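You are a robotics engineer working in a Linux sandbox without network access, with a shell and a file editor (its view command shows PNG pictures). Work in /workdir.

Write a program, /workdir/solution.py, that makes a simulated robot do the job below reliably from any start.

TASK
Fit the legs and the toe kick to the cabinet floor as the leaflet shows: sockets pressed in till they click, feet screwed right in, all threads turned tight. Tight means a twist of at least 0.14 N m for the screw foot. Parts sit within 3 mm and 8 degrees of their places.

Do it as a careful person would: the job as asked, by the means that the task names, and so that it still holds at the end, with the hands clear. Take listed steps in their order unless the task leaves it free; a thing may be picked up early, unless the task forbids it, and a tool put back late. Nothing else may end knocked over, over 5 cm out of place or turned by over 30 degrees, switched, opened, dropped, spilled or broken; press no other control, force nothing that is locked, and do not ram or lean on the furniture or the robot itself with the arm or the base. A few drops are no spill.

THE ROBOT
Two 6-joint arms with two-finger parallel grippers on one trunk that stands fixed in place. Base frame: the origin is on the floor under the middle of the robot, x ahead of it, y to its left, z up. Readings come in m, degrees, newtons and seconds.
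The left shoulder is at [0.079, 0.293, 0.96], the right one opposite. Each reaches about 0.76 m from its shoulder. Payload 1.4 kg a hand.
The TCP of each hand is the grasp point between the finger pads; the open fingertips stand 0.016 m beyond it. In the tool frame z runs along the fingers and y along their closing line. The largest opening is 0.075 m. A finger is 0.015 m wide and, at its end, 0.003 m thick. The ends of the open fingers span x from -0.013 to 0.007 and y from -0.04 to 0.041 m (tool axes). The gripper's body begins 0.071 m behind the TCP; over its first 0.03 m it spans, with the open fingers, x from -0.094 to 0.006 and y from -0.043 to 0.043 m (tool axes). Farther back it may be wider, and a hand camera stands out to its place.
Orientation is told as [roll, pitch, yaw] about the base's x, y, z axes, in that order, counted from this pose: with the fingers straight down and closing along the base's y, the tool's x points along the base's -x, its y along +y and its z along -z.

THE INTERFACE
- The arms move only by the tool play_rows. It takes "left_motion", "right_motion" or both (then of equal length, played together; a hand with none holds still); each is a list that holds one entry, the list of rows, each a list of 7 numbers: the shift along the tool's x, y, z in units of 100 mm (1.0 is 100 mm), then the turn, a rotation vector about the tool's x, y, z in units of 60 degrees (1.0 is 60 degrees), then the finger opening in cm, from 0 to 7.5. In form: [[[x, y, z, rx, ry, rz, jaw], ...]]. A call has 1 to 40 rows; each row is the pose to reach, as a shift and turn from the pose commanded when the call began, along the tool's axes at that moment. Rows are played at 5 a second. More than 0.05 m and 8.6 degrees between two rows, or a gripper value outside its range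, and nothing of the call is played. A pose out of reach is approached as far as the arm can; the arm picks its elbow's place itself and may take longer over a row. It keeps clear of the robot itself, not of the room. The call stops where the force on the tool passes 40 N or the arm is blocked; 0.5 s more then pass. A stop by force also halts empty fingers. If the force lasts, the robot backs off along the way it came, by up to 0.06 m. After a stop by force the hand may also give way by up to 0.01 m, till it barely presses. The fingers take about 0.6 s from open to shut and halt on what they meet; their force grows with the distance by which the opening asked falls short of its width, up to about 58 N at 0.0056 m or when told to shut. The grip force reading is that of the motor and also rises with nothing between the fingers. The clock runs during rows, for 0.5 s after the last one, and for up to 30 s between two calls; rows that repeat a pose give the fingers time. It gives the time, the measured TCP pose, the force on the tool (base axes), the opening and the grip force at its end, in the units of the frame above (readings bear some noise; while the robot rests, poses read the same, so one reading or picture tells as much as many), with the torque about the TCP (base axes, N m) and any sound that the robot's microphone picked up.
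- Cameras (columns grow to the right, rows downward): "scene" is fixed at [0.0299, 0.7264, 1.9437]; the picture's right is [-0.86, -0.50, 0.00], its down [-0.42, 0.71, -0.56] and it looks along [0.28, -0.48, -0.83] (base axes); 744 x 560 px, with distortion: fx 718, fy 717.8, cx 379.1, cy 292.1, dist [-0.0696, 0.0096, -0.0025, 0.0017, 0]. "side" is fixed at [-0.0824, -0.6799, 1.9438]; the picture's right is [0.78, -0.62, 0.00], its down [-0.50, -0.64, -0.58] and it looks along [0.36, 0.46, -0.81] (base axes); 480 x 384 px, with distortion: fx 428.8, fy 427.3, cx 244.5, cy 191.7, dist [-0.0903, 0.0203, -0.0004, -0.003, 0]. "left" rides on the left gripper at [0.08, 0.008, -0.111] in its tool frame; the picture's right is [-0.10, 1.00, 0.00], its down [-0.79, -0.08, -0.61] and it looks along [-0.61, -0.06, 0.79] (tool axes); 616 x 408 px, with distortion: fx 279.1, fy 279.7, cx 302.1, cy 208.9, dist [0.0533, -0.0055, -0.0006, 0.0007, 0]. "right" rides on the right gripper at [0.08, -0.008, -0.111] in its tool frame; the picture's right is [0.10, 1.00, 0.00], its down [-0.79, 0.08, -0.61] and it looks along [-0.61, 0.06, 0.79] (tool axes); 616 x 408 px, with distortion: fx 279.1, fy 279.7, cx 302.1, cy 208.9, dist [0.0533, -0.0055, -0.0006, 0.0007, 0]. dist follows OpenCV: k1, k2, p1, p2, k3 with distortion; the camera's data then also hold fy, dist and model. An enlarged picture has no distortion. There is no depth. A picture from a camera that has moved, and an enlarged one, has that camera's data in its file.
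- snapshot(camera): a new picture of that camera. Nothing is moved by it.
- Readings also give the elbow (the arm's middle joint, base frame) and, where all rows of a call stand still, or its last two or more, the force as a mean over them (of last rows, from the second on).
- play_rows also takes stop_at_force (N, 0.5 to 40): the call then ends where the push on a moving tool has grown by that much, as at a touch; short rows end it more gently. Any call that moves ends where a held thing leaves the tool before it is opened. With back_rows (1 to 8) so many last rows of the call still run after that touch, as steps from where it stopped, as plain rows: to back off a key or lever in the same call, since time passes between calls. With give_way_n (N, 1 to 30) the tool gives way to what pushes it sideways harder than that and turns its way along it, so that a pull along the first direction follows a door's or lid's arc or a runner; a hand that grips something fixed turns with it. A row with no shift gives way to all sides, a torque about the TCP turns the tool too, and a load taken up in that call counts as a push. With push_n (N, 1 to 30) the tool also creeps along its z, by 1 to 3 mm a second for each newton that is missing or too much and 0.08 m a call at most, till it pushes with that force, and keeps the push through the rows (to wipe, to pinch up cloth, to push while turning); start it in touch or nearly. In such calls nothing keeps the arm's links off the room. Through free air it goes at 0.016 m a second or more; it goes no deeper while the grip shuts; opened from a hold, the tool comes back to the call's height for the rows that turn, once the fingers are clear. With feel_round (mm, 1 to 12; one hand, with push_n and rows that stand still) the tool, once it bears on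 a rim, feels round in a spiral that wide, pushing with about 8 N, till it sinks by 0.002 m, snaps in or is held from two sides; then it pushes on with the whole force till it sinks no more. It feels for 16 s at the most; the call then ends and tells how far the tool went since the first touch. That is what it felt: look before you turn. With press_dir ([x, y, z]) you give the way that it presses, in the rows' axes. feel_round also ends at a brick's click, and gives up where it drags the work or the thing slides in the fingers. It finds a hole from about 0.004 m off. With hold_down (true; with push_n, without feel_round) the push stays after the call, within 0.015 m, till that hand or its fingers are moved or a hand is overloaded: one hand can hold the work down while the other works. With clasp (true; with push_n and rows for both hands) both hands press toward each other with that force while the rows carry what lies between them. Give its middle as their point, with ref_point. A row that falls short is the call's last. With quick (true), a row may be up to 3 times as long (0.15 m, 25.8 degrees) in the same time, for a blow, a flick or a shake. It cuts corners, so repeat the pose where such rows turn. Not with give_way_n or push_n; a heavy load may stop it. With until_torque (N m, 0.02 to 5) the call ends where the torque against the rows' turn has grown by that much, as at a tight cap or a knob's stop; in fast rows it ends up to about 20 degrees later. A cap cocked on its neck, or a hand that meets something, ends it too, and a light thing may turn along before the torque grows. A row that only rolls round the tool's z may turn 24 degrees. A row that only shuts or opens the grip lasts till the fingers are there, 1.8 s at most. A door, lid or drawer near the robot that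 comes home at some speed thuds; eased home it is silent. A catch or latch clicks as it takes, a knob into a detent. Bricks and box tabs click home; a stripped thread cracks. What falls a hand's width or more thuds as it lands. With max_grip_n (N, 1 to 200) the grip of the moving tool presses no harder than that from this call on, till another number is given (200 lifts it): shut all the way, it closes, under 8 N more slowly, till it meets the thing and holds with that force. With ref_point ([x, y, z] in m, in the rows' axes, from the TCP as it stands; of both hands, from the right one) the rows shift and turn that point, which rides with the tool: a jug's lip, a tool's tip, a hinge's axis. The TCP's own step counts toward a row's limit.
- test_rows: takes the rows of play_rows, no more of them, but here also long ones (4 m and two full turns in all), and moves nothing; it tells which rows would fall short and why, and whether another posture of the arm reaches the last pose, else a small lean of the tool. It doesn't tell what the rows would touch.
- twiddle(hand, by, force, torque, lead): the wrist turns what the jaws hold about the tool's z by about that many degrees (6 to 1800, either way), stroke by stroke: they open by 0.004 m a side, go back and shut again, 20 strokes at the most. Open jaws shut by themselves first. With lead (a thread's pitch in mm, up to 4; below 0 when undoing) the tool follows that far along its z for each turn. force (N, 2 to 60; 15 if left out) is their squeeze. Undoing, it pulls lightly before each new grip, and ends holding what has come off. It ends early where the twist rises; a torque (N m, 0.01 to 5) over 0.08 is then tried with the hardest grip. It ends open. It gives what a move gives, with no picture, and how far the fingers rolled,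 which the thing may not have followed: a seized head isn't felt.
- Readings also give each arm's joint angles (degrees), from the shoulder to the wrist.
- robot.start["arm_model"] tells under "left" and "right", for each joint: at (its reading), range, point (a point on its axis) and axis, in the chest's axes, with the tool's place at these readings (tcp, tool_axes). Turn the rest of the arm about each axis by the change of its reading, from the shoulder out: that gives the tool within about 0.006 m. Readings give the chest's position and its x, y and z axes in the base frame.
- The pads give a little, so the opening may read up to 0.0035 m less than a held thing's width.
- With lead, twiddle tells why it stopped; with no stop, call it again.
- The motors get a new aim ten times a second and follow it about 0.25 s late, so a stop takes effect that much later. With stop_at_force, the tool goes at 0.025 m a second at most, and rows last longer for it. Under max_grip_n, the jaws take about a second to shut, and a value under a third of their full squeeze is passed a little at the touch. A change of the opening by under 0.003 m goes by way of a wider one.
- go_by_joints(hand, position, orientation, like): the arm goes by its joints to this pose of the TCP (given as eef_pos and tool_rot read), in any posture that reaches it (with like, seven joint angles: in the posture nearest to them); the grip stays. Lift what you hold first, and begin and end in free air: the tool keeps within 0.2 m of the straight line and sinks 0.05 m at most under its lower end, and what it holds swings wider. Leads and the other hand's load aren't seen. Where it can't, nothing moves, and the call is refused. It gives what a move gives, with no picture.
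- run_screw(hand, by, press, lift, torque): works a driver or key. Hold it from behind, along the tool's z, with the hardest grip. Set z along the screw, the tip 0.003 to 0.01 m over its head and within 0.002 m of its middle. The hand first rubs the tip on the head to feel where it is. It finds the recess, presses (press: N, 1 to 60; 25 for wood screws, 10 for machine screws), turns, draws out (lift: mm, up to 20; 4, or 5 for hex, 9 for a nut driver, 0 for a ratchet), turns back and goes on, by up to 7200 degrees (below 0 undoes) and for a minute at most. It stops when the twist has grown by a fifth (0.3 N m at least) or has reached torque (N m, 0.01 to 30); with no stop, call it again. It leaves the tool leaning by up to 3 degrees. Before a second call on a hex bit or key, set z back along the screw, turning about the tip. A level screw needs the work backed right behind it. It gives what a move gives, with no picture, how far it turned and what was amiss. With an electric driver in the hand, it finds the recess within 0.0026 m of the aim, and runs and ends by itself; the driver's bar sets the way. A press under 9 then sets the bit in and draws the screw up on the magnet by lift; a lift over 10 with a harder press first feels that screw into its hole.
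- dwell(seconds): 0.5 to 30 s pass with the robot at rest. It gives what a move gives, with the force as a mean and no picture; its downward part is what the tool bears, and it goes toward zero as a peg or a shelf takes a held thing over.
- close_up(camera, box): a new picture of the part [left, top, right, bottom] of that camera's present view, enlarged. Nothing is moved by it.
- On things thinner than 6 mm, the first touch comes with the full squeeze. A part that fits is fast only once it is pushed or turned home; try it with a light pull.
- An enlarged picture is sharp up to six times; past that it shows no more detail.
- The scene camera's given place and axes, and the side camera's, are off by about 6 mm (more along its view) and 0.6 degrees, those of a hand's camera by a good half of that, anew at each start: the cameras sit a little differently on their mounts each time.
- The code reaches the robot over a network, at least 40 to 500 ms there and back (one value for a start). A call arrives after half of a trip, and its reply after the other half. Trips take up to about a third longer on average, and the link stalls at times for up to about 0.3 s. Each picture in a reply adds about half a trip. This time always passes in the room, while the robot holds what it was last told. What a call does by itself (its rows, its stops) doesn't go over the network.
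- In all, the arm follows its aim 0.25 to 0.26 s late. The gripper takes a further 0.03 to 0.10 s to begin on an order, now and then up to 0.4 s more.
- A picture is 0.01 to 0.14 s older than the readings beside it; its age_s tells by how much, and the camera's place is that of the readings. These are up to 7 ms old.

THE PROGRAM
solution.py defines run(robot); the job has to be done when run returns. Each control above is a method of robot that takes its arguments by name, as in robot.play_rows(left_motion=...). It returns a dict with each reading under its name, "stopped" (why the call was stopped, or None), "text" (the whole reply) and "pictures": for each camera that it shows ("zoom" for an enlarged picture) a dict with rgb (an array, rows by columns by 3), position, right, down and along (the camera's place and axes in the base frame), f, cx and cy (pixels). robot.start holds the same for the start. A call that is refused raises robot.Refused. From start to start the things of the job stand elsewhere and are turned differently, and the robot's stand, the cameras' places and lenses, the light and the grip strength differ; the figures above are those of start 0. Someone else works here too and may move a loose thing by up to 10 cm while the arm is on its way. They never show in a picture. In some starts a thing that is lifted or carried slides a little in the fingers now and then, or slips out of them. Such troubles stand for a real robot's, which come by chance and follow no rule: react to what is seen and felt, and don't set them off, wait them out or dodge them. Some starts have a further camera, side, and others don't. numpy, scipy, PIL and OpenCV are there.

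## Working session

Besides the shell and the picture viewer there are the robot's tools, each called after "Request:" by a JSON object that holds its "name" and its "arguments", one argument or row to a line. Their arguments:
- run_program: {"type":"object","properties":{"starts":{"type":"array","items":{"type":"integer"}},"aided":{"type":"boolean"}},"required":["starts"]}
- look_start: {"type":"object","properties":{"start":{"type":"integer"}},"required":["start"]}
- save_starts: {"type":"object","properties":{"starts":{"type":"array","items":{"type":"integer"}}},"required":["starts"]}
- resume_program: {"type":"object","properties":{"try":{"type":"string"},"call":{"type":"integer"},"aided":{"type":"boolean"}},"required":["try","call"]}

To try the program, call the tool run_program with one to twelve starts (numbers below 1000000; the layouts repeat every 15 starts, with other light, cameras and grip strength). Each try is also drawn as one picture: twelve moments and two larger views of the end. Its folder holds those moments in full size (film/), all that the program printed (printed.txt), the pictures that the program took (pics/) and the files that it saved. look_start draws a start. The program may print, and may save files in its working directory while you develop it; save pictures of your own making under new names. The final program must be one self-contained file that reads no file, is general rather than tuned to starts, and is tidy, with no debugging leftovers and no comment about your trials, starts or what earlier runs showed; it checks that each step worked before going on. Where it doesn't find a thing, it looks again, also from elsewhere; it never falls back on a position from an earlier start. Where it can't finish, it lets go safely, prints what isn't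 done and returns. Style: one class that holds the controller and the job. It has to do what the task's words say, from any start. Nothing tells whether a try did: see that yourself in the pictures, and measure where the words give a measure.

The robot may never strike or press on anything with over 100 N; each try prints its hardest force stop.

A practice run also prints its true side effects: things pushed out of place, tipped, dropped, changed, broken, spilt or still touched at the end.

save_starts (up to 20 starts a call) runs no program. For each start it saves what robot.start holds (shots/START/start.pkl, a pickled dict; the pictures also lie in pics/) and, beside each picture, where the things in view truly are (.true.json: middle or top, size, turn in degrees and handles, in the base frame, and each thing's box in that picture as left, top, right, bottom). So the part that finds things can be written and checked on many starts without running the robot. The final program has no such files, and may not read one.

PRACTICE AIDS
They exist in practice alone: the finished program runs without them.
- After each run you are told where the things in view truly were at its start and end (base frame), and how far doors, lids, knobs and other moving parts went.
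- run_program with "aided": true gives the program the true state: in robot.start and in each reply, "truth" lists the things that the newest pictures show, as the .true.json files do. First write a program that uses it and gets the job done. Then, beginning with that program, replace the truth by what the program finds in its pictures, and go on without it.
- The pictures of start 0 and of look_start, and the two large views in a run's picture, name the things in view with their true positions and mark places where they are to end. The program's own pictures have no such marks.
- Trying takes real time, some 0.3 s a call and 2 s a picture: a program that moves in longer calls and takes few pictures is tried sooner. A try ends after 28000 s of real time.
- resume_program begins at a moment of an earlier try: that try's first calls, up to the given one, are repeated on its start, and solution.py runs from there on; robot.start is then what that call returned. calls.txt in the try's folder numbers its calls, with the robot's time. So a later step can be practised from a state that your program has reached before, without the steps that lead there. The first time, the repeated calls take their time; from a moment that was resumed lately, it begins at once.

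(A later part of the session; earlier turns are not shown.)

```bash
cd /workdir; cat src/f_plan.py
```

```text
# -------------------------------------------------------------------------------------------------- planning
# The hand and the arm are balls (x, y, z, radius) that must keep clear of the things and of the robot itself.

def lattice(x, y, z, step):
    sides = (np.linspace(low, high, 1 + int(np.ceil((high - low) / step))) for low, high in (x, y, z))
    return np.array([(*point, 0.0) for point in itertools.product(*sides)]) * MM


FINGER_BALLS = np.vstack([lattice((near, far), (0, thick), (z, z), 30) for z, near, far, thick in (
    (16, -10, 4, 3), (5, -13, 5, 5.5), (-5, -16, 6, 8), (-20, -25, 7, 14), (-35, -35, 7, 20), (-56, -100, 8, 29))])
BODY_BALLS = np.vstack([lattice((-94, 6), (-43, 43), (-101, -62), 40), lattice((-30, 6), (-12, 12), (-62, -62), 18),
                        np.array([(-44, 0, -125, 30), (-44, 0, -166, 40), *((x, 0, -124, 8) for x in (20, 45, 70))]) * MM])
CAMERA_BALLS = lattice((-13, 13), (-13, 13), (-26, 0), 26)
SLAB = np.array([(-0.16, -0.435, 0.79), (0.16, 0.435, 0.86)])

# A grasp is a yaw and a pitch in the thing's own axes, with the TCP a short or a longer way back from the thing's axis.
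YAWS = np.arange(24) * 15 * DEG
PITCHES = np.r_[-180:-30:10, -30:80:5, 80:180:10] * DEG
BACKS = np.array([5 * MM, 11.5 * MM])
PAD = np.array([-3 * MM, 0, 0])  # the middle of the finger pads in the tool's axes
SPARE = 18 * MM  # how much wider than a thing the fingers open
RISE = 45 * MM  # how far over a place the hand arrives and leaves
HOVER = 25 * MM  # how far over its leg a part is aimed
STAGING = 14.0  # the cost of setting a thing down and taking it anew
MOST_SETBACKS, MOST_STEPS = 30, 90
# Looks at the floor's holes: the hand's turn and pitch (degrees), and how far back from the middle and how high it is.
CALIBRATION = ((0, 0, 0.06, 0.20), (-65, 0, 0.05, 0.17), (-30, 22, 0.13, 0.19), (0, 38, 0.16, 0.17), (30, 22, 0.13, 0.19),
               (65, 0, 0.05, 0.17), (10, 8, 0.03, 0.15), (-15, 15, 0.1, 0.22), (20, 30, 0.18, 0.22), (-40, 8, 0.08, 0.2),
               (45, 10, 0.08, 0.2), (0, 25, 0.12, 0.15))


def hand_balls(arm, gap):
    finger = FINGER_BALLS + (0, gap / 2, 0, 0)
    return np.vstack([finger, finger * (1, -1, 1, 1), BODY_BALLS, np.c_[carry(arm.mount, CAMERA_BALLS[:, :3]), np.zeros(8)]])


def load_balls(load):
    points = load.kind.shape.edges[:, :3]
    points = carry(load.grip, points[np.linspace(0, len(points) - 1, 150).astype(int)])
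    return np.c_[points, np.zeros(len(points))]


def from_rod(points, start, end):
    start, way = start[..., None, :], (end - start)[..., None, :]
    share = np.clip(((points - start) * way).sum(-1) / (way * way).sum(-1), 0, 1)
    return np.linalg.norm(points - start - share[..., None] * way, axis=-1)


def own_clearance(arm, joints, balls):
    """How near the balls come to the robot's slab, and to the arm's own foot and upper part."""
    links, poses = arm.links, forward(arm.links, joints)
    clear = np.full(len(joints), 30 * MM)
    near = poses[:, 0, 3] < SLAB[1, 0] + np.abs(balls[:, :3]).max() + 30 * MM
    points, elbow = carry(poses[near], balls[:, :3]), arm_points(links, joints[near])[0]
    slab = np.linalg.norm(np.maximum(np.maximum(SLAB[0] - points, points - SLAB[1]), 0), axis=-1)
    foot = from_rod(points, links.base - 0.1 * UP, links.base) - 46 * MM
    upper = from_rod(points, links.base + links.shoulder * unit((elbow - links.base) * (1, 1, 0)), elbow) - 43 * MM
    clear[near] = (np.min([slab, foot, upper], 0) - balls[:, 3]).min(1, initial=30 * MM)
    return clear


def clearance(arm, joints, balls, bodies):
    """How near the balls, the wrist and the forearm come to some bodies."""
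    elbow, pitch, wrist = (carry(true_stand(arm, arm.errors), point) for point in arm_points(arm.links, joints))
    motor = wrist + 70 * MM * unit(np.cross(wrist - pitch, np.cross(UP, pitch - elbow)))
    links = np.stack([motor, *(pitch + (elbow - pitch) * share for share in (0, 0.2, 0.4, 0.6))], 1)
    points = np.concatenate([carry(true_pose(arm, joints), balls[:, :3]), links], 1)
    radii = np.r_[balls[:, 3], [40 * MM] * 5]
    thin = radii < 10 * MM
    return np.minimum((distances(points[:, thin], bodies, 38 * MM) - radii[thin]).min(1),
                      (distances(points[:, ~thin], bodies, 70 * MM) - radii[~thin]).min(1))


def pose_costs(arm, poses, gap, bodies, rise=RISE, askew=8 * DEG, margin=(1 * MM, 0.0)):
    """How awkward it is for a hand to come down onto each pose; infinite where it can't, or closes too far askew."""
    costs = np.full(len(poses), np.inf)
    fits = np.nonzero((poses[:, 2, 2] < -0.2) & (np.abs(poses[:, 2, 1]) < np.sin(askew)))[0]
    (joints, room), (raised, more_room) = (joints_for(arm, shift(z=z) @ poses[fits]) for z in (0, rise))
    room = np.minimum(room, more_room)
    fits, joints, raised, room = (column[room > margin[1]] for column in (fits, joints, raised, room))
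    if len(fits):
        balls = hand_balls(arm, gap)
        own = np.minimum(own_clearance(arm, joints, balls), own_clearance(arm, raised, balls))
        clear = np.minimum(clearance(arm, joints, balls, bodies), own - 4 * MM)
        cost = (np.maximum(10 * MM - clear, 0) / (2.5 * MM)) ** 2 + (np.maximum(8 * DEG - room, 0) / (4 * DEG)) ** 2
        cost += (np.maximum(25 * MM - own, 0) / (9 * MM)) ** 2
        cost += 0.5 * joints[:, 5] ** 2 + 2 * joints[:, 4] ** 2 + 2 * (np.pi - lean(poses[fits])) ** 2
        costs[fits] = np.where(clear > margin[0], cost + 10 * (len(arm.sightings) < 5), np.inf)
    return costs


def in_sight(arm, poses, point, bodies):
    """Whether the hand's camera, with the hand at each pose, sees a point past the bodies that don't lie right at it."""
    cameras, seen = (poses @ arm.mount)[:, :3, 3], np.ones(len(poses), bool)
    for shape, pose in bodies:
        if seen.any() and 6 * MM < distances(point[None], [(shape, pose)], 0.15)[0] < 0.15:
            seen &= ~hidden(cameras, point, shape.solids, pose, 4 * MM)
    return seen


def grasp_poses(place, yaw, pitch, back):
    return tool_pose(place, yaw, pitch) @ rigid(place=-PAD - np.multiply.outer(back, UP))


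def closes_freely(kind, poses, width):
    """Whether the hand, at these poses in a thing's axes, can close on it without meeting it anywhere else."""
    balls = np.vstack([(FINGER_BALLS + (0, (width + spare) / 2, 0, 0)) * (1, side, 1, 1)
                       for spare in (9 * MM, SPARE) for side in (1, -1)] + [BODY_BALLS])
    clear = distances(carry(poses, balls[:, :3]), [(kind.shape, np.eye(4))]) - balls[:, 3] * (balls[:, 3] < 10 * MM)
    return clear.min(-1, initial=1) > 3 * MM


@lru_cache(None)
def grasps(name):
    """The grasps of a kind of thing by yaw, pitch and depth, and what speaks against each."""
    kind = KINDS[name]
    yaw, pitch, back = np.meshgrid(YAWS, PITCHES, BACKS, indexing="ij")
    poses = grasp_poses(kind.grip * UP, yaw, pitch, back)
    square_on = np.abs(wrap(yaw, np.pi / 2)) < DEG if name == "socket" else True
    liking = {"tube": 28 * DEG, "clip": 10 * DEG}.get(name, 0.0)
    costs = 3 * (back > BACKS[0]) + 1.5 * (pitch - liking) ** 2 + 6 * (name == "tube") * (np.abs(pitch) < 17 * DEG)
    return poses, np.where(closes_freely(kind, poses, kind.width) & square_on, costs, np.inf)


def grasp_table(arms, kind, pose, bodies, rise=RISE):
    """The costs of all grasps of a thing at a pose, by arm, yaw, pitch and depth."""
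    poses, costs = grasps(kind.name)
    usable = np.isfinite(costs)
    table = np.full((len(arms), *costs.shape), np.inf, np.float32)
    for number, arm in enumerate(arms):
        table[number][usable] = pose_costs(arm, pose @ poses[usable], kind.width + SPARE, bodies, rise) + costs[usable] / 2
        fits = np.isfinite(table[number])
        seen = in_sight(arm, shift(z=rise) @ pose @ poses[fits], carry(pose, [kind.middle * UP])[0], bodies)
        table[number][fits] += np.where(seen, 0, np.inf)
    return table


def stretched_grasp(arms, thing, bodies, random):
    """The best of many grasps by the very fingertips, or by a clip's tab, which reach farther than the others but
    only serve to bring a thing nearer."""
    kind, choices = thing.kind, []
    holds = [(kind.grip * UP, kind.width, np.pi)] + [((-35.7 * MM, 0, 11 * MM), 21.4 * MM, 12 * DEG)] * (kind.name == "clip")
    for (place, width, swing), arm in itertools.product(holds, arms):
        yaw, pitch, back, up = random.uniform((-swing, -np.pi, 5 * MM, -3 * MM), (swing, np.pi, 23 * MM, 2 * MM), (20000, 4)).T
        yaw = yaw - 0.8 * wrap(yaw, np.pi / 2) * (kind.name == "socket")
        poses = grasp_poses(place + up[:, None] * UP, yaw, pitch, back)
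        fits = np.nonzero((joints_for(arm, thing.pose @ poses)[1] > 0) & (np.abs((thing.pose @ poses)[:, 2, 1]) < 0.14))[0][:900]
        fits = fits[closes_freely(kind, poses[fits], width)]
        fits = fits[in_sight(arm, shift(z=RISE) @ thing.pose @ poses[fits], middle_of(thing), bodies)]
        costs = pose_costs(arm, thing.pose @ poses[fits], width + SPARE, bodies) + (back[fits] / (7 * MM)) ** 2 + 3 * STAGING
        choices += [SimpleNamespace(cost=cost, arm=arm, pose=pose, width=width, firm=False) for cost, pose in zip(costs, poses[fits])]
    return min(choices, key=lambda choice: choice.cost, default=SimpleNamespace(cost=np.inf))


def blindness(grasp):
    """What speaks against a grasp for fitting: from a hand that leans far, the camera hardly sees the leg below."""
    return np.maximum(np.arcsin(-grasp[..., 2, 0].clip(-1, 1)) - 42 * DEG, 0) / (1.2 * DEG)


def like_turns(kind):
    """Turns about its own axis that leave a thing as it is."""
    return spin(2, YAWS[::len(YAWS) // (kind.turns or len(YAWS))])


def folded(kind, table):
    """A table for a thing that may take any of its like turns; it is shorter by the yaws that are then the same."""
    return table.reshape(len(table), len(like_turns(kind)), -1, *table.shape[2:]).min(1)


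def staging_costs(direct, tables, risks):
    """Given the cost of going straight to a goal from each grasp, and the tables of some resting poses, the least cost
    onward from each grasp, and from each of the resting poses."""
    held, resting_costs = direct, np.zeros(len(tables))
    for _ in range(3):
        resting_costs = (tables + held).min((1, 2, 3, 4)) + STAGING + risks
        held = np.minimum(direct, (tables + resting_costs[:, None, None, None, None]).min(0))
    return held, resting_costs


def way_up(arm, joints, height, outward):
    """Joint angles along a line that takes the hand higher. It draws in where the arm would be too short, and moves
    out by a share of the height where the hand is near the arm's foot."""
    links = arm.links
    offset = arm_points(links, joints)[1] - links.base
    heights = np.linspace(0, height, 1 + int(np.ceil(height / 0.04)))[1:, None]
    out, up = np.hypot(*offset[:2]), offset[2] + heights
    span = links.upper + links.fore - (15 * MM if outward else 5 * MM) - np.linalg.norm(hand_offset(arm.errors)) / 2
    longest = np.sqrt(np.maximum(span ** 2 - up ** 2, 0.08)) + links.shoulder
    wanted = np.clip(out, np.minimum(out + outward * heights, 0.28), longest)
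    raised = backward(links, rigid(place=(wanted / out - 1) * offset * (1, 1, 0) + heights * UP) @ forward(links, joints))[0]
    return np.vstack([joints, np.clip(raised, links.limits[:, 0] + DEG, links.limits[:, 1] - DEG)])


def through(corners, step=2 * DEG):
    """Joint angles along straight lines through the corners."""
    return np.vstack([corners[0], *(np.linspace(a, b, 2 + int(np.abs(b - a).max() / step))[1:] for a, b in zip(corners, corners[1:]))])


def find_route(arm, start, end, balls, bodies):
    """The stretches (corners in joint space) of a way that keeps well clear of everything, or as clear as may be; else None."""
    lifts = [(0, 0), *itertools.product((0.03, 0.06, 0.1, 0.15, 0.2), (0, 1))]
    ups, downs = ([(lift[0], way_up(arm, joints, *lift)) for lift in lifts] for joints in (start, end))
    routes = []
    for (a, up), (b, down) in itertools.product(ups, downs):
        routes.append((a + b + 0.3 * abs(a - b), [up, [up[-1], down[-1]], down[::-1]]))
        for share in (0.5, 0.0, 1.0) if a == b > 0.09 else ():
            hub = start + (end - start) * share
            hub[1:5] = np.array([5, 90, 70, 0]) * DEG
            routes.append((1 + a, [up, [up[-1], hub, down[-1]], down[::-1]]))
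    best, least = None, 14 * MM
    for _, stretches in sorted(routes, key=lambda route: route[0]):
        path = np.vstack([through(stretch) for stretch in stretches])
        clear = np.minimum(clearance(arm, path, balls, bodies), own_clearance(arm, path, balls) + 12 * MM)
        poses = forward(arm.links, path)
        wanted = np.minimum(np.minimum(*(clear[n] - 2 * MM + 0.25 * apart(poses, poses[n]) for n in (0, -1))), 26 * MM)
        lack = (wanted - clear).max()
        if lack < least and clear.min() > min(clear[0], clear[-1], 12 * MM) - 2 * MM:
            best, least = [stretch for stretch in stretches if len(stretch) > 1], lack - 1 * MM
            if lack <= 0:
                break
    return best


def staging_spots(bodies, grounds, reserved, count=16):
    """Free, even places on the bench, the holders and the floor, well apart, none near the reserved ones."""
    places = np.mgrid[-0.15:0.26:0.015, -0.465:0.47:0.015, 0:1].reshape(3, -1).T
    places[:, 2] = ground_height(places, grounds)
    ring = np.c_[disc(72, 12) * MM, np.zeros(12)]
    even = (ground_height((places[:, None] + ring).reshape(-1, 3), grounds).reshape(-1, 12) == places[:, 2:]).all(1)
    standing = [(shape, pose) for shape, pose in bodies if all(shape is not ground for ground in (BENCH, FLOOR, HOLDER))]
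    free = np.where(even, distances(places + 12 * MM * UP, standing, 0.09), 0)
    pockets = [(pocket, 45 * MM) for shape, pose in grounds if shape is HOLDER for pocket in carry(pose, POCKETS)]
    for place, reach in (*reserved, *pockets):
        free[np.linalg.norm(places[:, :2] - place[:2], axis=1) < reach] = 0
    spots = []
    while len(spots) < count and free.max() > 42 * MM:
        spots.append(places[(free - 0.02 * np.linalg.norm(places, axis=1) * (free > 0)).argmax()])
        free[np.linalg.norm(places - spots[-1], axis=1) < 75 * MM] = 0
    return spots
```

```bash
cd /workdir; cat src/j_control.py src/k_survey.py
```

```text
class CabinetFitter:
    """The controller of both arms, and the job. A step that goes wrong raises RuntimeError."""

    def __init__(self, robot):
        self.robot = robot
        self.reading = robot.start
        self.clicked = False
        self.lenses = {name: make_view(picture) for name, picture in robot.start["pictures"].items()}
        self.stands = {name: lens.pose for name, lens in self.lenses.items() if name not in HANDS}
        self.arms = [self.make_arm(hand) for hand in HANDS]
        self.fixtures = {"bench": (BENCH, np.eye(4))}
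        self.loose = []
        self.fitted = {}  # by the kind's name and the leg
        self.tight = set()
        self.kick_hung = False
        self.doubts = []  # places where a close look didn't find what a survey had
        self.floor_seen = None
        self.ready = self.surveyed = False
        self.setbacks = 0
        self.random = np.random.default_rng(0)

    # ------------------------------------------------------------------------------------------ controller

    def make_arm(self, hand):
        """aim is where the joints should be, trail how far they stay behind an order, sent the last order."""
        links = arm_links(self.reading["arm_model"][hand], np.array(self.reading["chest position"]))
        read = self.read_pose(hand)
        joints = backward(links, read)[0]
        return SimpleNamespace(
            name=hand, links=links, stand=shift(z=-BENCH_HEIGHT), errors=np.zeros_like(ERROR_SPREAD), sightings=[],
            mount=inverse(read) @ self.lenses[hand].pose, joints=joints, aim=joints, sent=joints, trail=np.zeros(6),
            play=np.zeros(6), gap=OPEN, load=None)

    def read_pose(self, hand):
        axes = Rotation.from_euler("xyz", self.reading[f"{hand}_tool_rot"], degrees=True).as_matrix()
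        return rigid(axes @ FINGERS_DOWN, self.reading[f"{hand}_eef_pos"])

    def note_joints(self, arm, joints):
        arm.play = np.clip(arm.play + (joints - arm.joints) / (0.15 * DEG), -1, 1)
        arm.joints = joints

    def call(self, control, **arguments):
        """Calls a control that moves; tells why it stopped or fell short, or None."""
        self.reading = getattr(self.robot, control)(**arguments)
        self.clicked |= "snap" in str(self.reading.get("heard"))
        for arm in self.arms:
            self.note_joints(arm, backward(arm.links, self.read_pose(arm.name))[0])
        return self.reading["stopped"] or next((key for key in self.reading if "out of reach" in key), None)

    def pose(self, arm):
        return true_pose(arm, arm.joints, arm.play)

    def load_pose(self, arm):
        return self.pose(arm) @ arm.load.grip

    def width(self, arm):
        return self.reading[f"{arm.name}_finger_gap"]

    def row_lengths(self, arm, path):
        """The steps of a path of joint angles as shares of what one row may take."""
        poses = forward(arm.links, path)
        steps = to_twist(inverse(poses[:-1]) @ poses[1:])
        return np.max([np.linalg.norm(steps[:, :3], axis=1) / (45 * MM), np.linalg.norm(steps[:, 3:], axis=1) / (7.8 * DEG),
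                       np.abs(np.diff(path, axis=0)).max(1) / (12 * DEG)], 0)

    def play(self, arm, path, **options):
        """Plays a path of joint angles, one row each, in as few calls as may be. Tells why it stopped, or None."""
        corners = np.vstack([arm.sent, np.clip(path + arm.trail, *(arm.links.limits + (0.3 * DEG, -0.3 * DEG)).T)])
        parts = np.ceil(self.row_lengths(arm, corners) / (2.9 if options.get("quick") else 1.04) + 1e-6).astype(int)
        orders = np.vstack([np.linspace(a, b, count + 1)[1:] for a, b, count in zip(corners, corners[1:], parts)])
        for part in np.split(orders, range(40, len(orders), 40)):
            twists = to_twist(inverse(forward(arm.links, arm.sent)) @ forward(arm.links, part))
            rows = np.c_[twists[:, :3] * 10, twists[:, 3:] / (60 * DEG), np.full(len(part), arm.gap * 100)]
            start = arm.sent
            for joints in part:
                moved = np.abs(joints - start) > 1.5 * DEG
                arm.play, start = np.where(moved, np.sign(joints - start), arm.play), np.where(moved, joints, start)
            arm.joints = np.where(start == arm.sent, arm.joints, start - arm.play * DEG)
            stopped = self.call("play_rows", **{f"{arm.name}_motion": [rows.round(6).tolist()]}, **options)
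            arm.aim, arm.sent = part[-1] - arm.trail, part[-1]
            if stopped:
                arm.aim, arm.sent, arm.trail = arm.joints, arm.joints, np.zeros(6)
                return stopped
        return None

    def follow(self, arm, path, **options):
        """Plays a path that nothing should stop, and comes to rest."""
        stopped = self.play(arm, np.vstack([path, path[-1]]), **options)
        if stopped:
            raise RuntimeError(f"the {arm.name} arm was stopped: {stopped}")

    def rows_along(self, arm, corners, speed=1.0):
        """Joint angles, a row apart, along straight lines in joint space through the corners."""
        fine = through(corners, DEG)
        cost = np.r_[0, np.cumsum(self.row_lengths(arm, fine) / speed + 1e-9)]
        pace = np.ones(int(np.ceil(cost[-1])) + (cost[-1] > 1))
        pace[[0, -1]] = 0.5
        marks = np.cumsum(pace) / pace.sum() * cost[-1]
        return np.stack([np.interp(marks, cost, column) for column in fine.T], 1)

    def move(self, arm, pose, speed=0.6):
        """Takes the TCP along a straight line to a pose, as far as that lies within reach."""
        start = true_pose(arm, arm.aim)
        line, room = joints_for(arm, blend(start, pose, np.linspace(0, 1, 2 + int(apart(start, pose) / (5 * MM)))))
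        within = np.logical_and.accumulate(room > min(room[0], 0) - 2 * DEG)
        self.follow(arm, self.rows_along(arm, [arm.aim, *line[within]], speed))

    def travel(self, arm, joints, blind=False):
        """Takes an arm round everything to some joint angles; blind, also round things that aren't known yet."""
        for other in self.arms:
            if other is not arm and not np.array_equal(joints, self.park_joints(arm)):
                self.park(other, blind)
        balls = hand_balls(arm, self.width(arm) if arm.load else max(self.width(arm), arm.gap))
        balls = np.vstack([balls, load_balls(arm.load)]) if arm.load else balls
        route = find_route(arm, arm.aim, joints, balls, self.bodies() + [(BENCH, shift(z=0.1))] * blind)
        if route is None:
            raise RuntimeError(f"there is no clear way for the {arm.name} arm")
        arm.trail = self.leaning(arm, UP * (KICK_WEIGHT if arm.load and arm.load.kind.large else 0), self.pose(arm)[:3, 3])
        self.follow(arm, np.vstack([self.rows_along(arm, stretch, 0.8 if arm.load else 1.0) for stretch in route]))

    def park_joints(self, arm):
        return np.array([np.sign(arm.links.base[1]) * 62, -12, 112, 70, 0, 0]) * DEG

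    def park(self, arm, blind=False):
        if np.abs(arm.aim - self.park_joints(arm)).max() > 3 * DEG:
            self.travel(arm, self.park_joints(arm), blind)

    def renew_order(self, arm):
        """Orders the present aim outright: rows count from the last order, which a stop leaves uncertain."""
        pose = forward(arm.links, arm.aim)
        angles = Rotation.from_matrix(pose[:3, :3] @ FINGERS_DOWN).as_euler("xyz", degrees=True)
        self.call("go_by_joints", hand=arm.name, position=pose[:3, 3].tolist(), orientation=angles.tolist(),
                  like=list(self.reading[f"{arm.name}_joint angles"]))
        arm.sent, arm.trail = arm.aim, np.zeros(6)

    def trim(self, arm, share=1.0):
        """Takes up how far the joints stand from their aim in free air, for the next orders."""
        arm.trail = arm.trail + share * (arm.aim - arm.joints)

    def settle(self, arm, within, tries=2):
        """Works off the joints' friction until the TCP stands where it is aimed. Tells how far off it stays."""
        for _ in range(tries):
            if apart(self.pose(arm), true_pose(arm, arm.aim)) > within:
                self.trim(arm, 0.8)
                self.play(arm, arm.aim[None])
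        return apart(self.pose(arm), true_pose(arm, arm.aim))

    def leaning(self, arm, force, point, torque=(0.0, 0.0, 0.0)):
        """How far the joints' aim has to lie ahead of them so that the hand bears on a point with this force."""
        lever = point - self.pose(arm)[:3, 3]
        load = np.r_[force @ arm.stand[:3, :3], (torque + np.cross(lever, force)) @ arm.stand[:3, :3]]
        return load @ jacobian(arm.links, arm.joints) / STIFFNESS

    def set_gap(self, arm, gap, **options):
        arm.gap = min(gap, OPEN)
        self.play(arm, (arm.sent - arm.trail)[None], **options)

    # --------------------------------------------------------------------------------------------- cameras

    def camera_pose(self, name):
        if name in self.stands:
            return self.stands[name]
        arm = self.arms[HANDS.index(name)]
        return self.pose(arm) @ arm.mount @ from_twist(arm.errors[MOUNT])

    def photo(self, name, points=None, margin=0.15):
        """A picture with the best known pose of its camera; enlarged about the points where some are given."""
        lens = self.lenses[name]
        if points is None:
            picture = self.robot.snapshot(camera=name)["pictures"][name]
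        else:
            pixels = np.clip(project(lens, points, self.camera_pose(name)), 0, lens.size - 1)
            share = np.clip(((pixels.max(0) - pixels.min(0)) / lens.size).max() * (1 + 2 * margin), 1 / 6, 1)
            half = lens.size * share / 2
            middle = np.clip((pixels.max(0) + pixels.min(0)) / 2, half, lens.size - half)
            window = [int(round(value)) for value in (*(middle - half), *(middle + half))]
            picture = self.robot.close_up(camera=name, box=window)["pictures"]["zoom"]
        view = make_view(picture)
        view.name = name
        if name in HANDS:
            arm = self.arms[HANDS.index(name)]
            self.note_joints(arm, backward(arm.links, view.pose @ inverse(arm.mount))[0])
            view.screens = finger_screens(self.pose(arm), self.width(arm))
        view.pose = self.camera_pose(name)
        return view

    def find_floor(self):
        """Finds the cabinet floor by its holes in the fixed cameras, and refers all cameras and arms to it."""
        found = {}
        for name in self.stands:
            for tiles in ([None], [carry(shift(0.25, y, BENCH_HEIGHT), TILE) for y in (-0.3, 0.0, 0.3)]):
                views = [self.photo(name, tile, 0) for tile in tiles]
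                spots = np.vstack([on_plane(view.pose, rays(view, dark_spots(view, view.focal[0] * 9 * MM)),
                                            BENCH_HEIGHT + FLOOR_TOP) for view in views])
                floor = match_pattern(spots[np.hypot(spots[:, 0], spots[:, 1]) < 0.9])
                if floor is not None:
                    found[name] = floor @ shift(z=BENCH_HEIGHT)
                    break
        stands, floors = {}, list(found.values())
        for name in list(self.stands) if found else ():
            given = self.stands[name]
            self.stands[name] = inverse(found.get(name, floors[0])) @ given
            view = self.photo(name, HOLES, 0.3)
            width = view.focal[0] * 8 * MM / np.linalg.norm(view.pose[:3, 3])
            fit = pose_from_holes(view, dark_spots(view, width), view.pose, np.r_[[12 * MM] * 3, [1 * DEG] * 3], 2 * width)
            self.stands[name] = given
            if fit and fit.count >= 6:
                stands[name] = fit.pose
        if not stands:
            raise RuntimeError("the cabinet floor wasn't found")
        self.stands = stands
        for arm in self.arms:
            arm.stand = inverse(blend(floors[0], floors[-1], 0.5))

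    def learn(self, arm, fit):
        """Adds a measured pose of the hand's camera to what is known of the arm's errors."""
        slack = np.diag(np.r_[[0.35 * MM] * 3, [0.07 * DEG] * 3] ** 2)
        weight = np.linalg.cholesky(np.linalg.inv(fit.covariance + slack)).T
        arm.sightings.append((arm.joints, arm.play, inverse(fit.pose), weight))
        joints, play, seen, weights = (np.array(column) for column in zip(*arm.sightings))

        def misses(scaled):
            errors = scaled * ERROR_SPREAD
            cameras = true_pose(arm, joints, play, errors) @ arm.mount @ from_twist(errors[MOUNT])
            return np.r_[(weights @ to_twist(seen @ cameras)[..., None]).ravel(), scaled]

        arm.errors = least_squares(misses, arm.errors / ERROR_SPREAD, loss="soft_l1", f_scale=2.0, max_nfev=12).x * ERROR_SPREAD

    def sight_holes(self, arm):
        """Measures the pose of a hand's camera by the floor's holes, if it sees enough of them."""
        view = self.photo(arm.name)
        spots = dark_spots(view, view.focal[0] * 8 * MM / max(view.pose[2, 3] - FLOOR_TOP, 0.1))
        fit = None
        if len(arm.sightings) > 2:
            fit = pose_from_holes(view, spots, view.pose, np.r_[[5 * MM] * 3, [1 * DEG] * 3], view.focal[0] * 1.5 * DEG)
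        if (fit is None or fit.count < 8) and len(spots) >= 8:
            fit = search_holes(view, spots, self.pose(arm))
        if fit and fit.count >= 6:
            self.learn(arm, fit)

    def calibrate(self, arm):
        """Learns an arm's errors from looks at the floor in different postures; more of them where some fail."""
        base = carry(arm.stand, [arm.links.base])[0]
        for number, (turn, pitch, back, height) in enumerate(CALIBRATION):
            if number >= 7 and len(arm.sightings) >= 6:
                break
            yaw = np.arctan2(-base[1], -base[0]) + turn * DEG
            place = np.array([-back * np.cos(yaw), -back * np.sin(yaw), height])
            steps = np.arange(-0.15, 0.25, 0.01)
            poses = tool_pose(place + np.outer(steps, np.r_[unit(base[:2] - place[:2]), 0]), yaw, pitch * DEG)
            costs = pose_costs(arm, poses, OPEN, [(LEAFLET_ROOM, shift(x=-20 * MM) @ self.fixtures["leaflet"][1])], 0)
            if np.isfinite(costs).any():
                try:
                    self.travel(arm, joints_for(arm, poses[(costs + 25 * np.abs(steps)).argmin()])[0], blind=True)
                except RuntimeError:
                    self.renew_order(arm)
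                self.sight_holes(arm)

    # ---------------------------------------------------------------------------------- what is on the bench

    def things(self, name):
        return [thing for thing in self.loose if thing.kind.name == name]

    def known(self):
        return [*self.loose, *self.fitted.values()]

    def missing(self, name):
        return KINDS[name].count - sum(thing.kind.name == name for thing in self.known())

    def open_legs(self, name):
        return [leg for leg in (FRONT_LEGS if name == "clip" else range(len(LEGS))) if (name, leg) not in self.fitted]

    def screens(self, *without):
        return [(thing.kind.shape, thing.pose) for thing in self.known() if all(thing is not other for other in without)]

    def bodies(self, *without):
        return [*self.fixtures.values(), (FLOOR, np.eye(4)), *self.screens(*without)]

    def grounds(self):
        return [(FLOOR, np.eye(4)), *((HOLDER, holder.pose) for holder in self.things("holder"))]

    def forget(self, thing):
        self.loose = [other for other in self.loose if other is not thing]

    def find_leaflet(self):
        views = [self.photo(name, carry(shift(0.3), TILE), 0) for name in self.stands]
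        spread = np.r_[np.array([8, 15, 1]) * MM, np.array([0.1, 0.5, 0.4]) * DEG]
        fits = [fit_shape(views, LEAFLET, shift(x, y), spread, starts=2)
                for x in np.arange(0.27, 0.35, 0.025) for y in np.arange(-0.12, 0.13, 0.04)]
        best = max(filter(None, fits), key=lambda fit: fit.score, default=None)
        sure = best and best.score > 0.55
        self.fixtures["leaflet"] = (LEAFLET_ROOM, best.pose if sure else shift(0.28))

    def follow_floor(self):
        """Measures where the floor lies now, and refers everything to that."""
        views = [self.photo(name, FLOOR.corners, 0.25) for name in self.stands]
        fit = fit_shape(views, FLOOR, np.eye(4), resting_spread(np.eye(4), 4 * MM, 0.1 * MM, 1 * DEG, 0, 0.02 * DEG), self.screens())
        if not fit or fit.score < SURE:
            fits = [one for view in views for one in search_view(view, KINDS["floor"], (0,), (-0.15, 0.15, -0.15, 0.15), [], [], 4)]
            fits = [fit_shape(views, FLOOR, level(*one.pose[:2, 3], 0, heading(one.pose)),
                              resting_spread(np.eye(4), 2 * MM, 0.1 * MM, 0.5 * DEG, 0, 0.02 * DEG)) for one in fits]
            fit = max(filter(None, [fit, *fits]), key=lambda one: one.score, default=None)
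        if not fit or fit.score < LIKELY:
            return
        floor = level(*fit.pose[:2, 3], 0, heading(fit.pose))
        self.floor_seen = floor if self.floor_seen is None else self.floor_seen
        back = self.floor_seen @ inverse(floor)
        if np.abs(carry(back, HOLES) - HOLES).max() > 1 * MM:
            self.stands = {name: back @ pose for name, pose in self.stands.items()}
            self.fixtures = {name: (shape, back @ pose) for name, (shape, pose) in self.fixtures.items()}
            for arm in self.arms:
                arm.stand = back @ arm.stand
            for thing in self.loose:
                thing.pose = thing.pose if ground_height(thing.pose[None, :3, 3], self.grounds()[:1])[0] else back @ thing.pose

    def refit(self, views, thing, sideways):
        """The fit of a resting thing near where it is thought to be, or None if the views don't show it there."""
        spread = resting_spread(thing.pose, sideways, 2 * MM, (1.5 if thing.kind.large else 5) * DEG,
                                20 * DEG * (thing.kind.name == "tube"))
        fit = fit_shape(views, thing.kind.shape, thing.pose, spread, [*self.grounds()[:1], *self.screens(thing)])
        return fit if fit and fit.score > FOUND and shows_enough(fit, thing.kind, 0.5) else None

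    def accept(self, fits, score):
        for fit in sorted(fits, key=lambda one: -one.merit):
            middle = middle_of(fit)
            doubted = sum(np.linalg.norm(middle - place) < 15 * MM for place in self.doubts) > 1
            if (fit.score > score and self.missing(fit.kind.name) > 0 and not doubted
                    and not overlaps(fit.kind, middle[None], self.known())[0]):
                self.loose.append(SimpleNamespace(kind=fit.kind, pose=fit.pose))

    def spot_things(self, views):
        """Looks in the views for what is missing: the large things first, then upright parts, then fallen ones."""
        fits = []
        for names, tilts, score in ((("holder", "toe kick"), slice(1), FOUND), (LEG_PARTS, slice(1), SURE),
                                    (LEG_PARTS, slice(1, None), LIKELY)):
            for view, name in itertools.product(views, names):
                if self.missing(name) and KINDS[name].tilts[tilts]:
                    fits += search_view(view, KINDS[name], KINDS[name].tilts[tilts], BENCH_AREA, self.grounds(),
                                        self.known(), 3 + 2 * self.missing(name))
                    self.accept(fits, CERTAIN)
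            self.accept(fits, score)

    def look_over(self, place):
        """A picture of a place on the bench from above, by the hand that gets there best; None if neither does."""
        choices = []
        for arm in self.arms:
            base = carry(arm.stand, [arm.links.base])[0]
            turn, pitch, height = np.array(list(itertools.product((0, -25, 25), range(-10, 46, 5), (0.19, 0.22, 0.25)))).T
            poses = tool_pose(height[:, None] * UP, np.arctan2(*(place - base[:2])[::-1]) + turn * DEG, pitch * DEG)
            cameras = poses @ arm.mount
            sights = cameras[:, :3, :3] @ (0, -0.3, 1)
            poses[:, :2, 3] += place - (cameras[:, :3, 3] - sights * cameras[:, 2:3, 3] / sights[:, 2:])[:, :2]
            costs = pose_costs(arm, poses, OPEN, self.bodies() + [(BENCH, shift(z=0.1))], 0) + np.abs(pitch) / 10 - height * 15
            choices.append((costs.min(), arm, poses[costs.argmin()]))
        cost, arm, pose = min(choices, key=lambda choice: choice[0])
        if np.isinf(cost):
            return None
        self.travel(arm, joints_for(arm, pose)[0], blind=True)
        return self.photo(arm.name)

    def survey(self):
        """Finds every loose thing anew: in the fixed cameras, then with the hands' cameras what those don't show."""
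        for arm in self.arms:
            self.park(arm, blind=True)
            self.renew_order(arm)
        self.follow_floor()
        views = [self.photo(name, carry(shift(y=y), TILE), 0) for y in (0.0, 0.34, -0.34) for name in self.stands]
        for thing in list(self.loose):
            fits = [fit for fit in (self.refit([view], thing, 3 * MM) for view in views) if fit and fit.score > LIKELY]
            if not fits:
                self.forget(thing)
        self.check_open_legs(views)
        self.spot_things(views)
        for place in LOOKOUTS:
            if any(self.missing(name) for name in KINDS if name != "floor"):
                view = self.look_over(np.array(place))
                self.spot_things([view] if view else [])
        for kick in self.things("toe kick") if "stand" not in self.fixtures else ():
            self.fixtures["stand"] = (STAND_SHAPE, level(*kick.pose[:2, 3], 6 * MM, heading(kick.pose)))

    def check_open_legs(self, views):
        """Finds a part that has come to rest on its leg although it wasn't seen home."""
        for name in [name for name in LEG_PARTS if self.open_legs(name)][:1]:
            kind = KINDS[name]
            for leg in self.open_legs(name):
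                yaws = YAWS if name == "clip" else YAWS[:1]
                spread = np.r_[np.array([1.5, 1.5, 3]) * MM, np.array([1, 1, 4]) * DEG]
                fits = [fit_shape(views, kind.shape, level(*LEGS[leg], kind.seat, yaw), spread, self.screens(), 1) for yaw in yaws]
                fit = max(filter(None, fits), key=lambda one: one.score, default=None)
                if fit and fit.score > LIKELY and self.missing(name):
                    self.note_on_leg(SimpleNamespace(kind=kind, pose=fit.pose), leg, 1.5 * MM)

    def note_on_leg(self, part, leg, slack):
        """Counts a part that was seen on its leg as fitted if it is low enough and turned right, else as loose."""
        kind = part.kind
        turned = kind.name == "clip" and abs(heading(part.pose)) > CLIP_SLACK
        if turned or (part.pose[2, 3] > kind.seat + slack and kind.name != "foot"):
            self.loose.append(part)
        else:
            self.fitted[kind.name, leg] = part
            part.pose = level(*(part.pose[:2, 3] if kind.name != "socket" else LEGS[leg]), kind.seat, heading(part.pose))
```

```bash
cd /workdir; cat src/l_handle.py
```

```text
    # -------------------------------------------------------------------------------------- taking and leaving

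    def prospects(self, kind, tilted, fitting, without, reserved):
        """Where a part in the hand may go, with the cost from there on; and the cost onward from each grasp.

        It goes to an open leg if it is for fitting now, or to a free spot from which it is taken anew.
        """
        bodies, alike = self.bodies(*without), like_turns(kind)
        goals = np.array([level(*LEGS[leg], kind.seat) for leg in self.open_legs(kind.name)])
        goal_costs = 6.0 * (goals[:, 0, 3] < 0)
        direct = np.min([folded(kind, grasp_table(self.arms, kind, goal, bodies, kind.entry - kind.seat + HOVER)) + cost
                         for goal, cost in zip(goals, goal_costs)], 0) + blindness(grasps(kind.name)[0][0])
        reserved = [*reserved, *((leg, 85 * MM) for leg in LEGS), *(((KICK_READY[0, 3], y), 60 * MM) for y in (-0.04, 0.04))]
        rests, tables, risks = [], [], []
        for number, spot in enumerate(staging_spots(self.bodies(), self.grounds(), reserved)):
            for tilt in kind.tilts[:2 if tilted and number < 7 else 1]:
                for yaw in YAWS[::2] if tilt else YAWS[:1]:
                    rest = level(*spot, yaw) @ resting(kind, tilt)
                    if distances(carry(shift(z=12 * MM) @ rest, kind.shape.corners), bodies).min() > 10 * MM:
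                        table = grasp_table(self.arms, kind, rest, bodies)
                        for turn in range(1 if tilt and kind.name == "socket" else direct.shape[1]):
                            rests.append(rest @ spin(2, YAWS[turn]))
                            tables.append(folded(kind, np.roll(table, -turn, 1)))
                            risks.append(6.0 * (kind.name == "tube" and not tilt))
        if not rests:
            raise RuntimeError("there is no free spot on the bench")
        held, rest_costs = staging_costs(direct, np.array(tables), np.array(risks))
        if not fitting:
            goal_costs, rest_costs = goal_costs + np.inf, np.minimum(rest_costs, 10 * STAGING)
            held = (np.array(tables) + rest_costs[:, None, None, None, None]).min(0)
        goals, rests = ((np.array(poses)[:, None] @ alike).reshape(-1, 4, 4) for poses in (goals, rests))
        return SimpleNamespace(held=np.tile(held, (1, len(alike), 1, 1)), goals=goals, rests=rests,
                               goal_costs=np.repeat(goal_costs, len(alike)), rest_costs=np.repeat(rest_costs, len(alike)))

    def rise_for(self, thing):
        """How far a thing has to be lifted to be free."""
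        on_leg = np.linalg.norm(LEGS - thing.pose[:2, 3], axis=1).min() < 10 * MM
        return max(RISE, (thing.kind.entry + HOVER - thing.pose[2, 3]) * on_leg)

    def best_grasp(self, thing, prospects, without=(), near=None):
        """The best way to take a part; where an arm is given as near, one that differs little from how that stands."""
        kind, bodies = thing.kind, self.bodies(thing, *without)
        poses = grasps(kind.name)[0]
        table = grasp_table(self.arms, kind, thing.pose, bodies, self.rise_for(thing)) + prospects.held
        table += self.random.uniform(0, min(self.setbacks, 4), table.shape[:3] + (1,))
        for number, arm in enumerate(self.arms):
            if arm is near:
                table[number] += 1.5 * (3 - np.einsum("ij,...ij", self.pose(arm)[:3, :3], (thing.pose @ poses)[..., :3, :3])) * 4
            elif near or np.abs(arm.aim - self.park_joints(arm)).max() < 3 * DEG:
                table[number] += 5 if near else 1
        best = np.unravel_index(table.argmin(), table.shape)
        grasp = SimpleNamespace(cost=table[best], arm=self.arms[best[0]], pose=poses[best[1:]], width=kind.width, firm=True)
        if np.isinf(grasp.cost) and np.isfinite(prospects.rest_costs).any():
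            grasp = stretched_grasp(self.arms, thing, bodies, self.random)
        grasp.thing, grasp.prospects = thing, prospects
        return grasp

    def plan(self, parts, fitting, without=(), reserved=()):
        """The best grasp of any of these parts of one kind, or None."""
        tilted = any(lean(part.pose) > 30 * DEG for part in parts)
        prospects = self.prospects(parts[0].kind, tilted, fitting, [*without, *parts[:len(parts) == 1]], reserved)
        best = min((self.best_grasp(part, prospects, without) for part in parts), key=lambda grasp: grasp.cost)
        return best if np.isfinite(best.cost) else None

    def look_closely(self, arm, thing):
        """Measures a resting thing anew with the camera of the hand that is over it."""
        corners = carry(thing.pose, thing.kind.shape.corners)
        fit = self.refit([self.photo(arm.name, corners, 0.3)], thing, 4 * MM)
        if not fit or fit.score < LIKELY:
            fits = (fit, self.refit([self.photo(arm.name, corners, 1.0)], thing, 10 * MM))
            fit = max(filter(None, fits), key=lambda one: one.score, default=None)
        if not fit:
            self.doubts.append(middle_of(thing))
            self.forget(thing)
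            raise RuntimeError(f"the {thing.kind.name} isn't where it was seen")
        thing.pose = fit.pose

    def go_over(self, grasp):
        grasp.arm.gap = min(grasp.width + SPARE, OPEN)
        self.travel(grasp.arm, joints_for(grasp.arm, shift(z=self.rise_for(grasp.thing)) @ grasp.thing.pose @ grasp.pose)[0])

    def fetch(self, grasp):
        """Goes to a part, looks at it, and takes it with the grasp that then seems best. Gives that grasp."""
        thing = grasp.thing
        for _ in range(3):
            self.go_over(grasp)
            arm = grasp.arm
            self.look_closely(arm, thing)
            grasp = self.best_grasp(thing, grasp.prospects, near=arm)
            if np.isinf(grasp.cost):
                raise RuntimeError(f"the {thing.kind.name} can't be reached where it lies")
            if grasp.arm is arm and np.linalg.norm(to_twist(inverse(self.pose(arm)) @ thing.pose @ grasp.pose)[3:]) < 25 * DEG:
                break
        self.go_over(grasp)
        self.close_on(grasp.arm, thing, thing.pose @ grasp.pose, grasp.width)
        self.move(grasp.arm, shift(z=self.rise_for(thing)) @ thing.pose @ grasp.pose, 0.4)
        self.regard_load(grasp.arm)
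        return grasp

    def close_on(self, arm, thing, hand, width):
        """Brings the open hand down to a pose at a thing, and grips the thing."""
        self.trim(arm)
        self.move(arm, shift(z=0.7 * RISE) @ hand)
        self.trim(arm, 0.7)
        self.move(arm, hand, 0.35)
        if self.settle(arm, 1.5 * MM) > 7 * MM:
            raise RuntimeError(f"the hand didn't get down to the {thing.kind.name}")
        self.set_gap(arm, 0, max_grip_n=200)
        self.forget(thing)
        if not -4.5 * MM < self.width(arm) - width < 2.5 * MM:
            raise RuntimeError(f"the fingers didn't close on the {thing.kind.name}")
        arm.load = SimpleNamespace(kind=thing.kind, grip=inverse(self.pose(arm)) @ thing.pose, width=self.width(arm), origin=thing.pose)

    def holds(self, arm):
        return arm.load is not None and abs(self.width(arm) - arm.load.width) < 6 * MM

    def regard_load(self, arm, also=np.zeros((0, 3))):
        """Measures how a part sits in the hand, in a picture that also shows some points. Gives that picture."""
        load = arm.load
        if not self.holds(arm):
            raise RuntimeError(f"the {load.kind.name} has left the hand")
        view = self.photo(arm.name, np.vstack([carry(self.load_pose(arm), load.kind.shape.corners), also]))
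        best = None
        for scale in (1, 3):
            fit = fit_shape([view], load.kind.shape, self.load_pose(arm), held_spread(load, scale), starts=3 * scale)
            best = fit if fit and (not best or fit.score > best.score) else best
            if best and best.score > SURE:
                break
        if not best or best.score < FOUND:
            raise RuntimeError(f"the {load.kind.name} isn't seen in the hand")
        load.grip = inverse(self.pose(arm)) @ best.pose
        return view

    def load_joints(self, arm, pose):
        """Joint angles that bring the load to a pose."""
        return joints_for(arm, pose @ inverse(arm.load.grip))[0]

    def bear(self, arm, pose, force):
        """Aims the load at a pose and bears down on it with a force."""
        order = self.load_joints(arm, pose) + self.leaning(arm, -UP * force, pose[:3, 3])
        stopped = self.play(arm, np.array([order, order]))
        if not self.holds(arm):
            raise RuntimeError(f"the {arm.load.kind.name} has left the hand")
        return stopped

    def release(self, arm, rise):
        """Eases off, opens the fingers and rises."""
        self.play(arm, arm.joints[None])
        hand, arm.load = true_pose(arm, arm.aim), None
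        self.set_gap(arm, self.width(arm) + SPARE + 2 * MM)
        self.move(arm, shift(z=rise) @ hand, 0.5)

    def best_place(self, arm, poses, costs, rise):
        """The cost and the pose of the best of some places for the load."""
        usable = np.isfinite(costs)
        costs = costs[usable] + pose_costs(arm, poses[usable] @ inverse(arm.load.grip), arm.load.width + SPARE, self.bodies(), rise, 25 * DEG)
        return (costs.min(), poses[usable][costs.argmin()]) if len(costs) else (np.inf, None)

    def set_down(self, arm, prospects):
        """Sets the load down on the best free spot, or else where it came from."""
        cost, rest = self.best_place(arm, prospects.rests, np.minimum(prospects.rest_costs, 10 * STAGING), RISE)
        rest, kind = rest if np.isfinite(cost) else arm.load.origin, arm.load.kind
        self.travel(arm, self.load_joints(arm, shift(z=RISE) @ rest))
        self.regard_load(arm)
        self.trim(arm)
        self.move(arm, shift(z=8 * MM) @ rest @ inverse(arm.load.grip), 0.4)
        self.trim(arm, 0.7)
        self.move(arm, shift(z=-1 * MM) @ rest @ inverse(arm.load.grip), 0.06)
        self.bear(arm, shift(z=-3 * MM) @ rest, 2)
        thing = SimpleNamespace(kind=kind, pose=shift(*(self.load_pose(arm) - rest)[:2, 3]) @ rest)
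        self.loose.append(thing)
        self.release(arm, RISE)
        self.look_closely(arm, thing)
```

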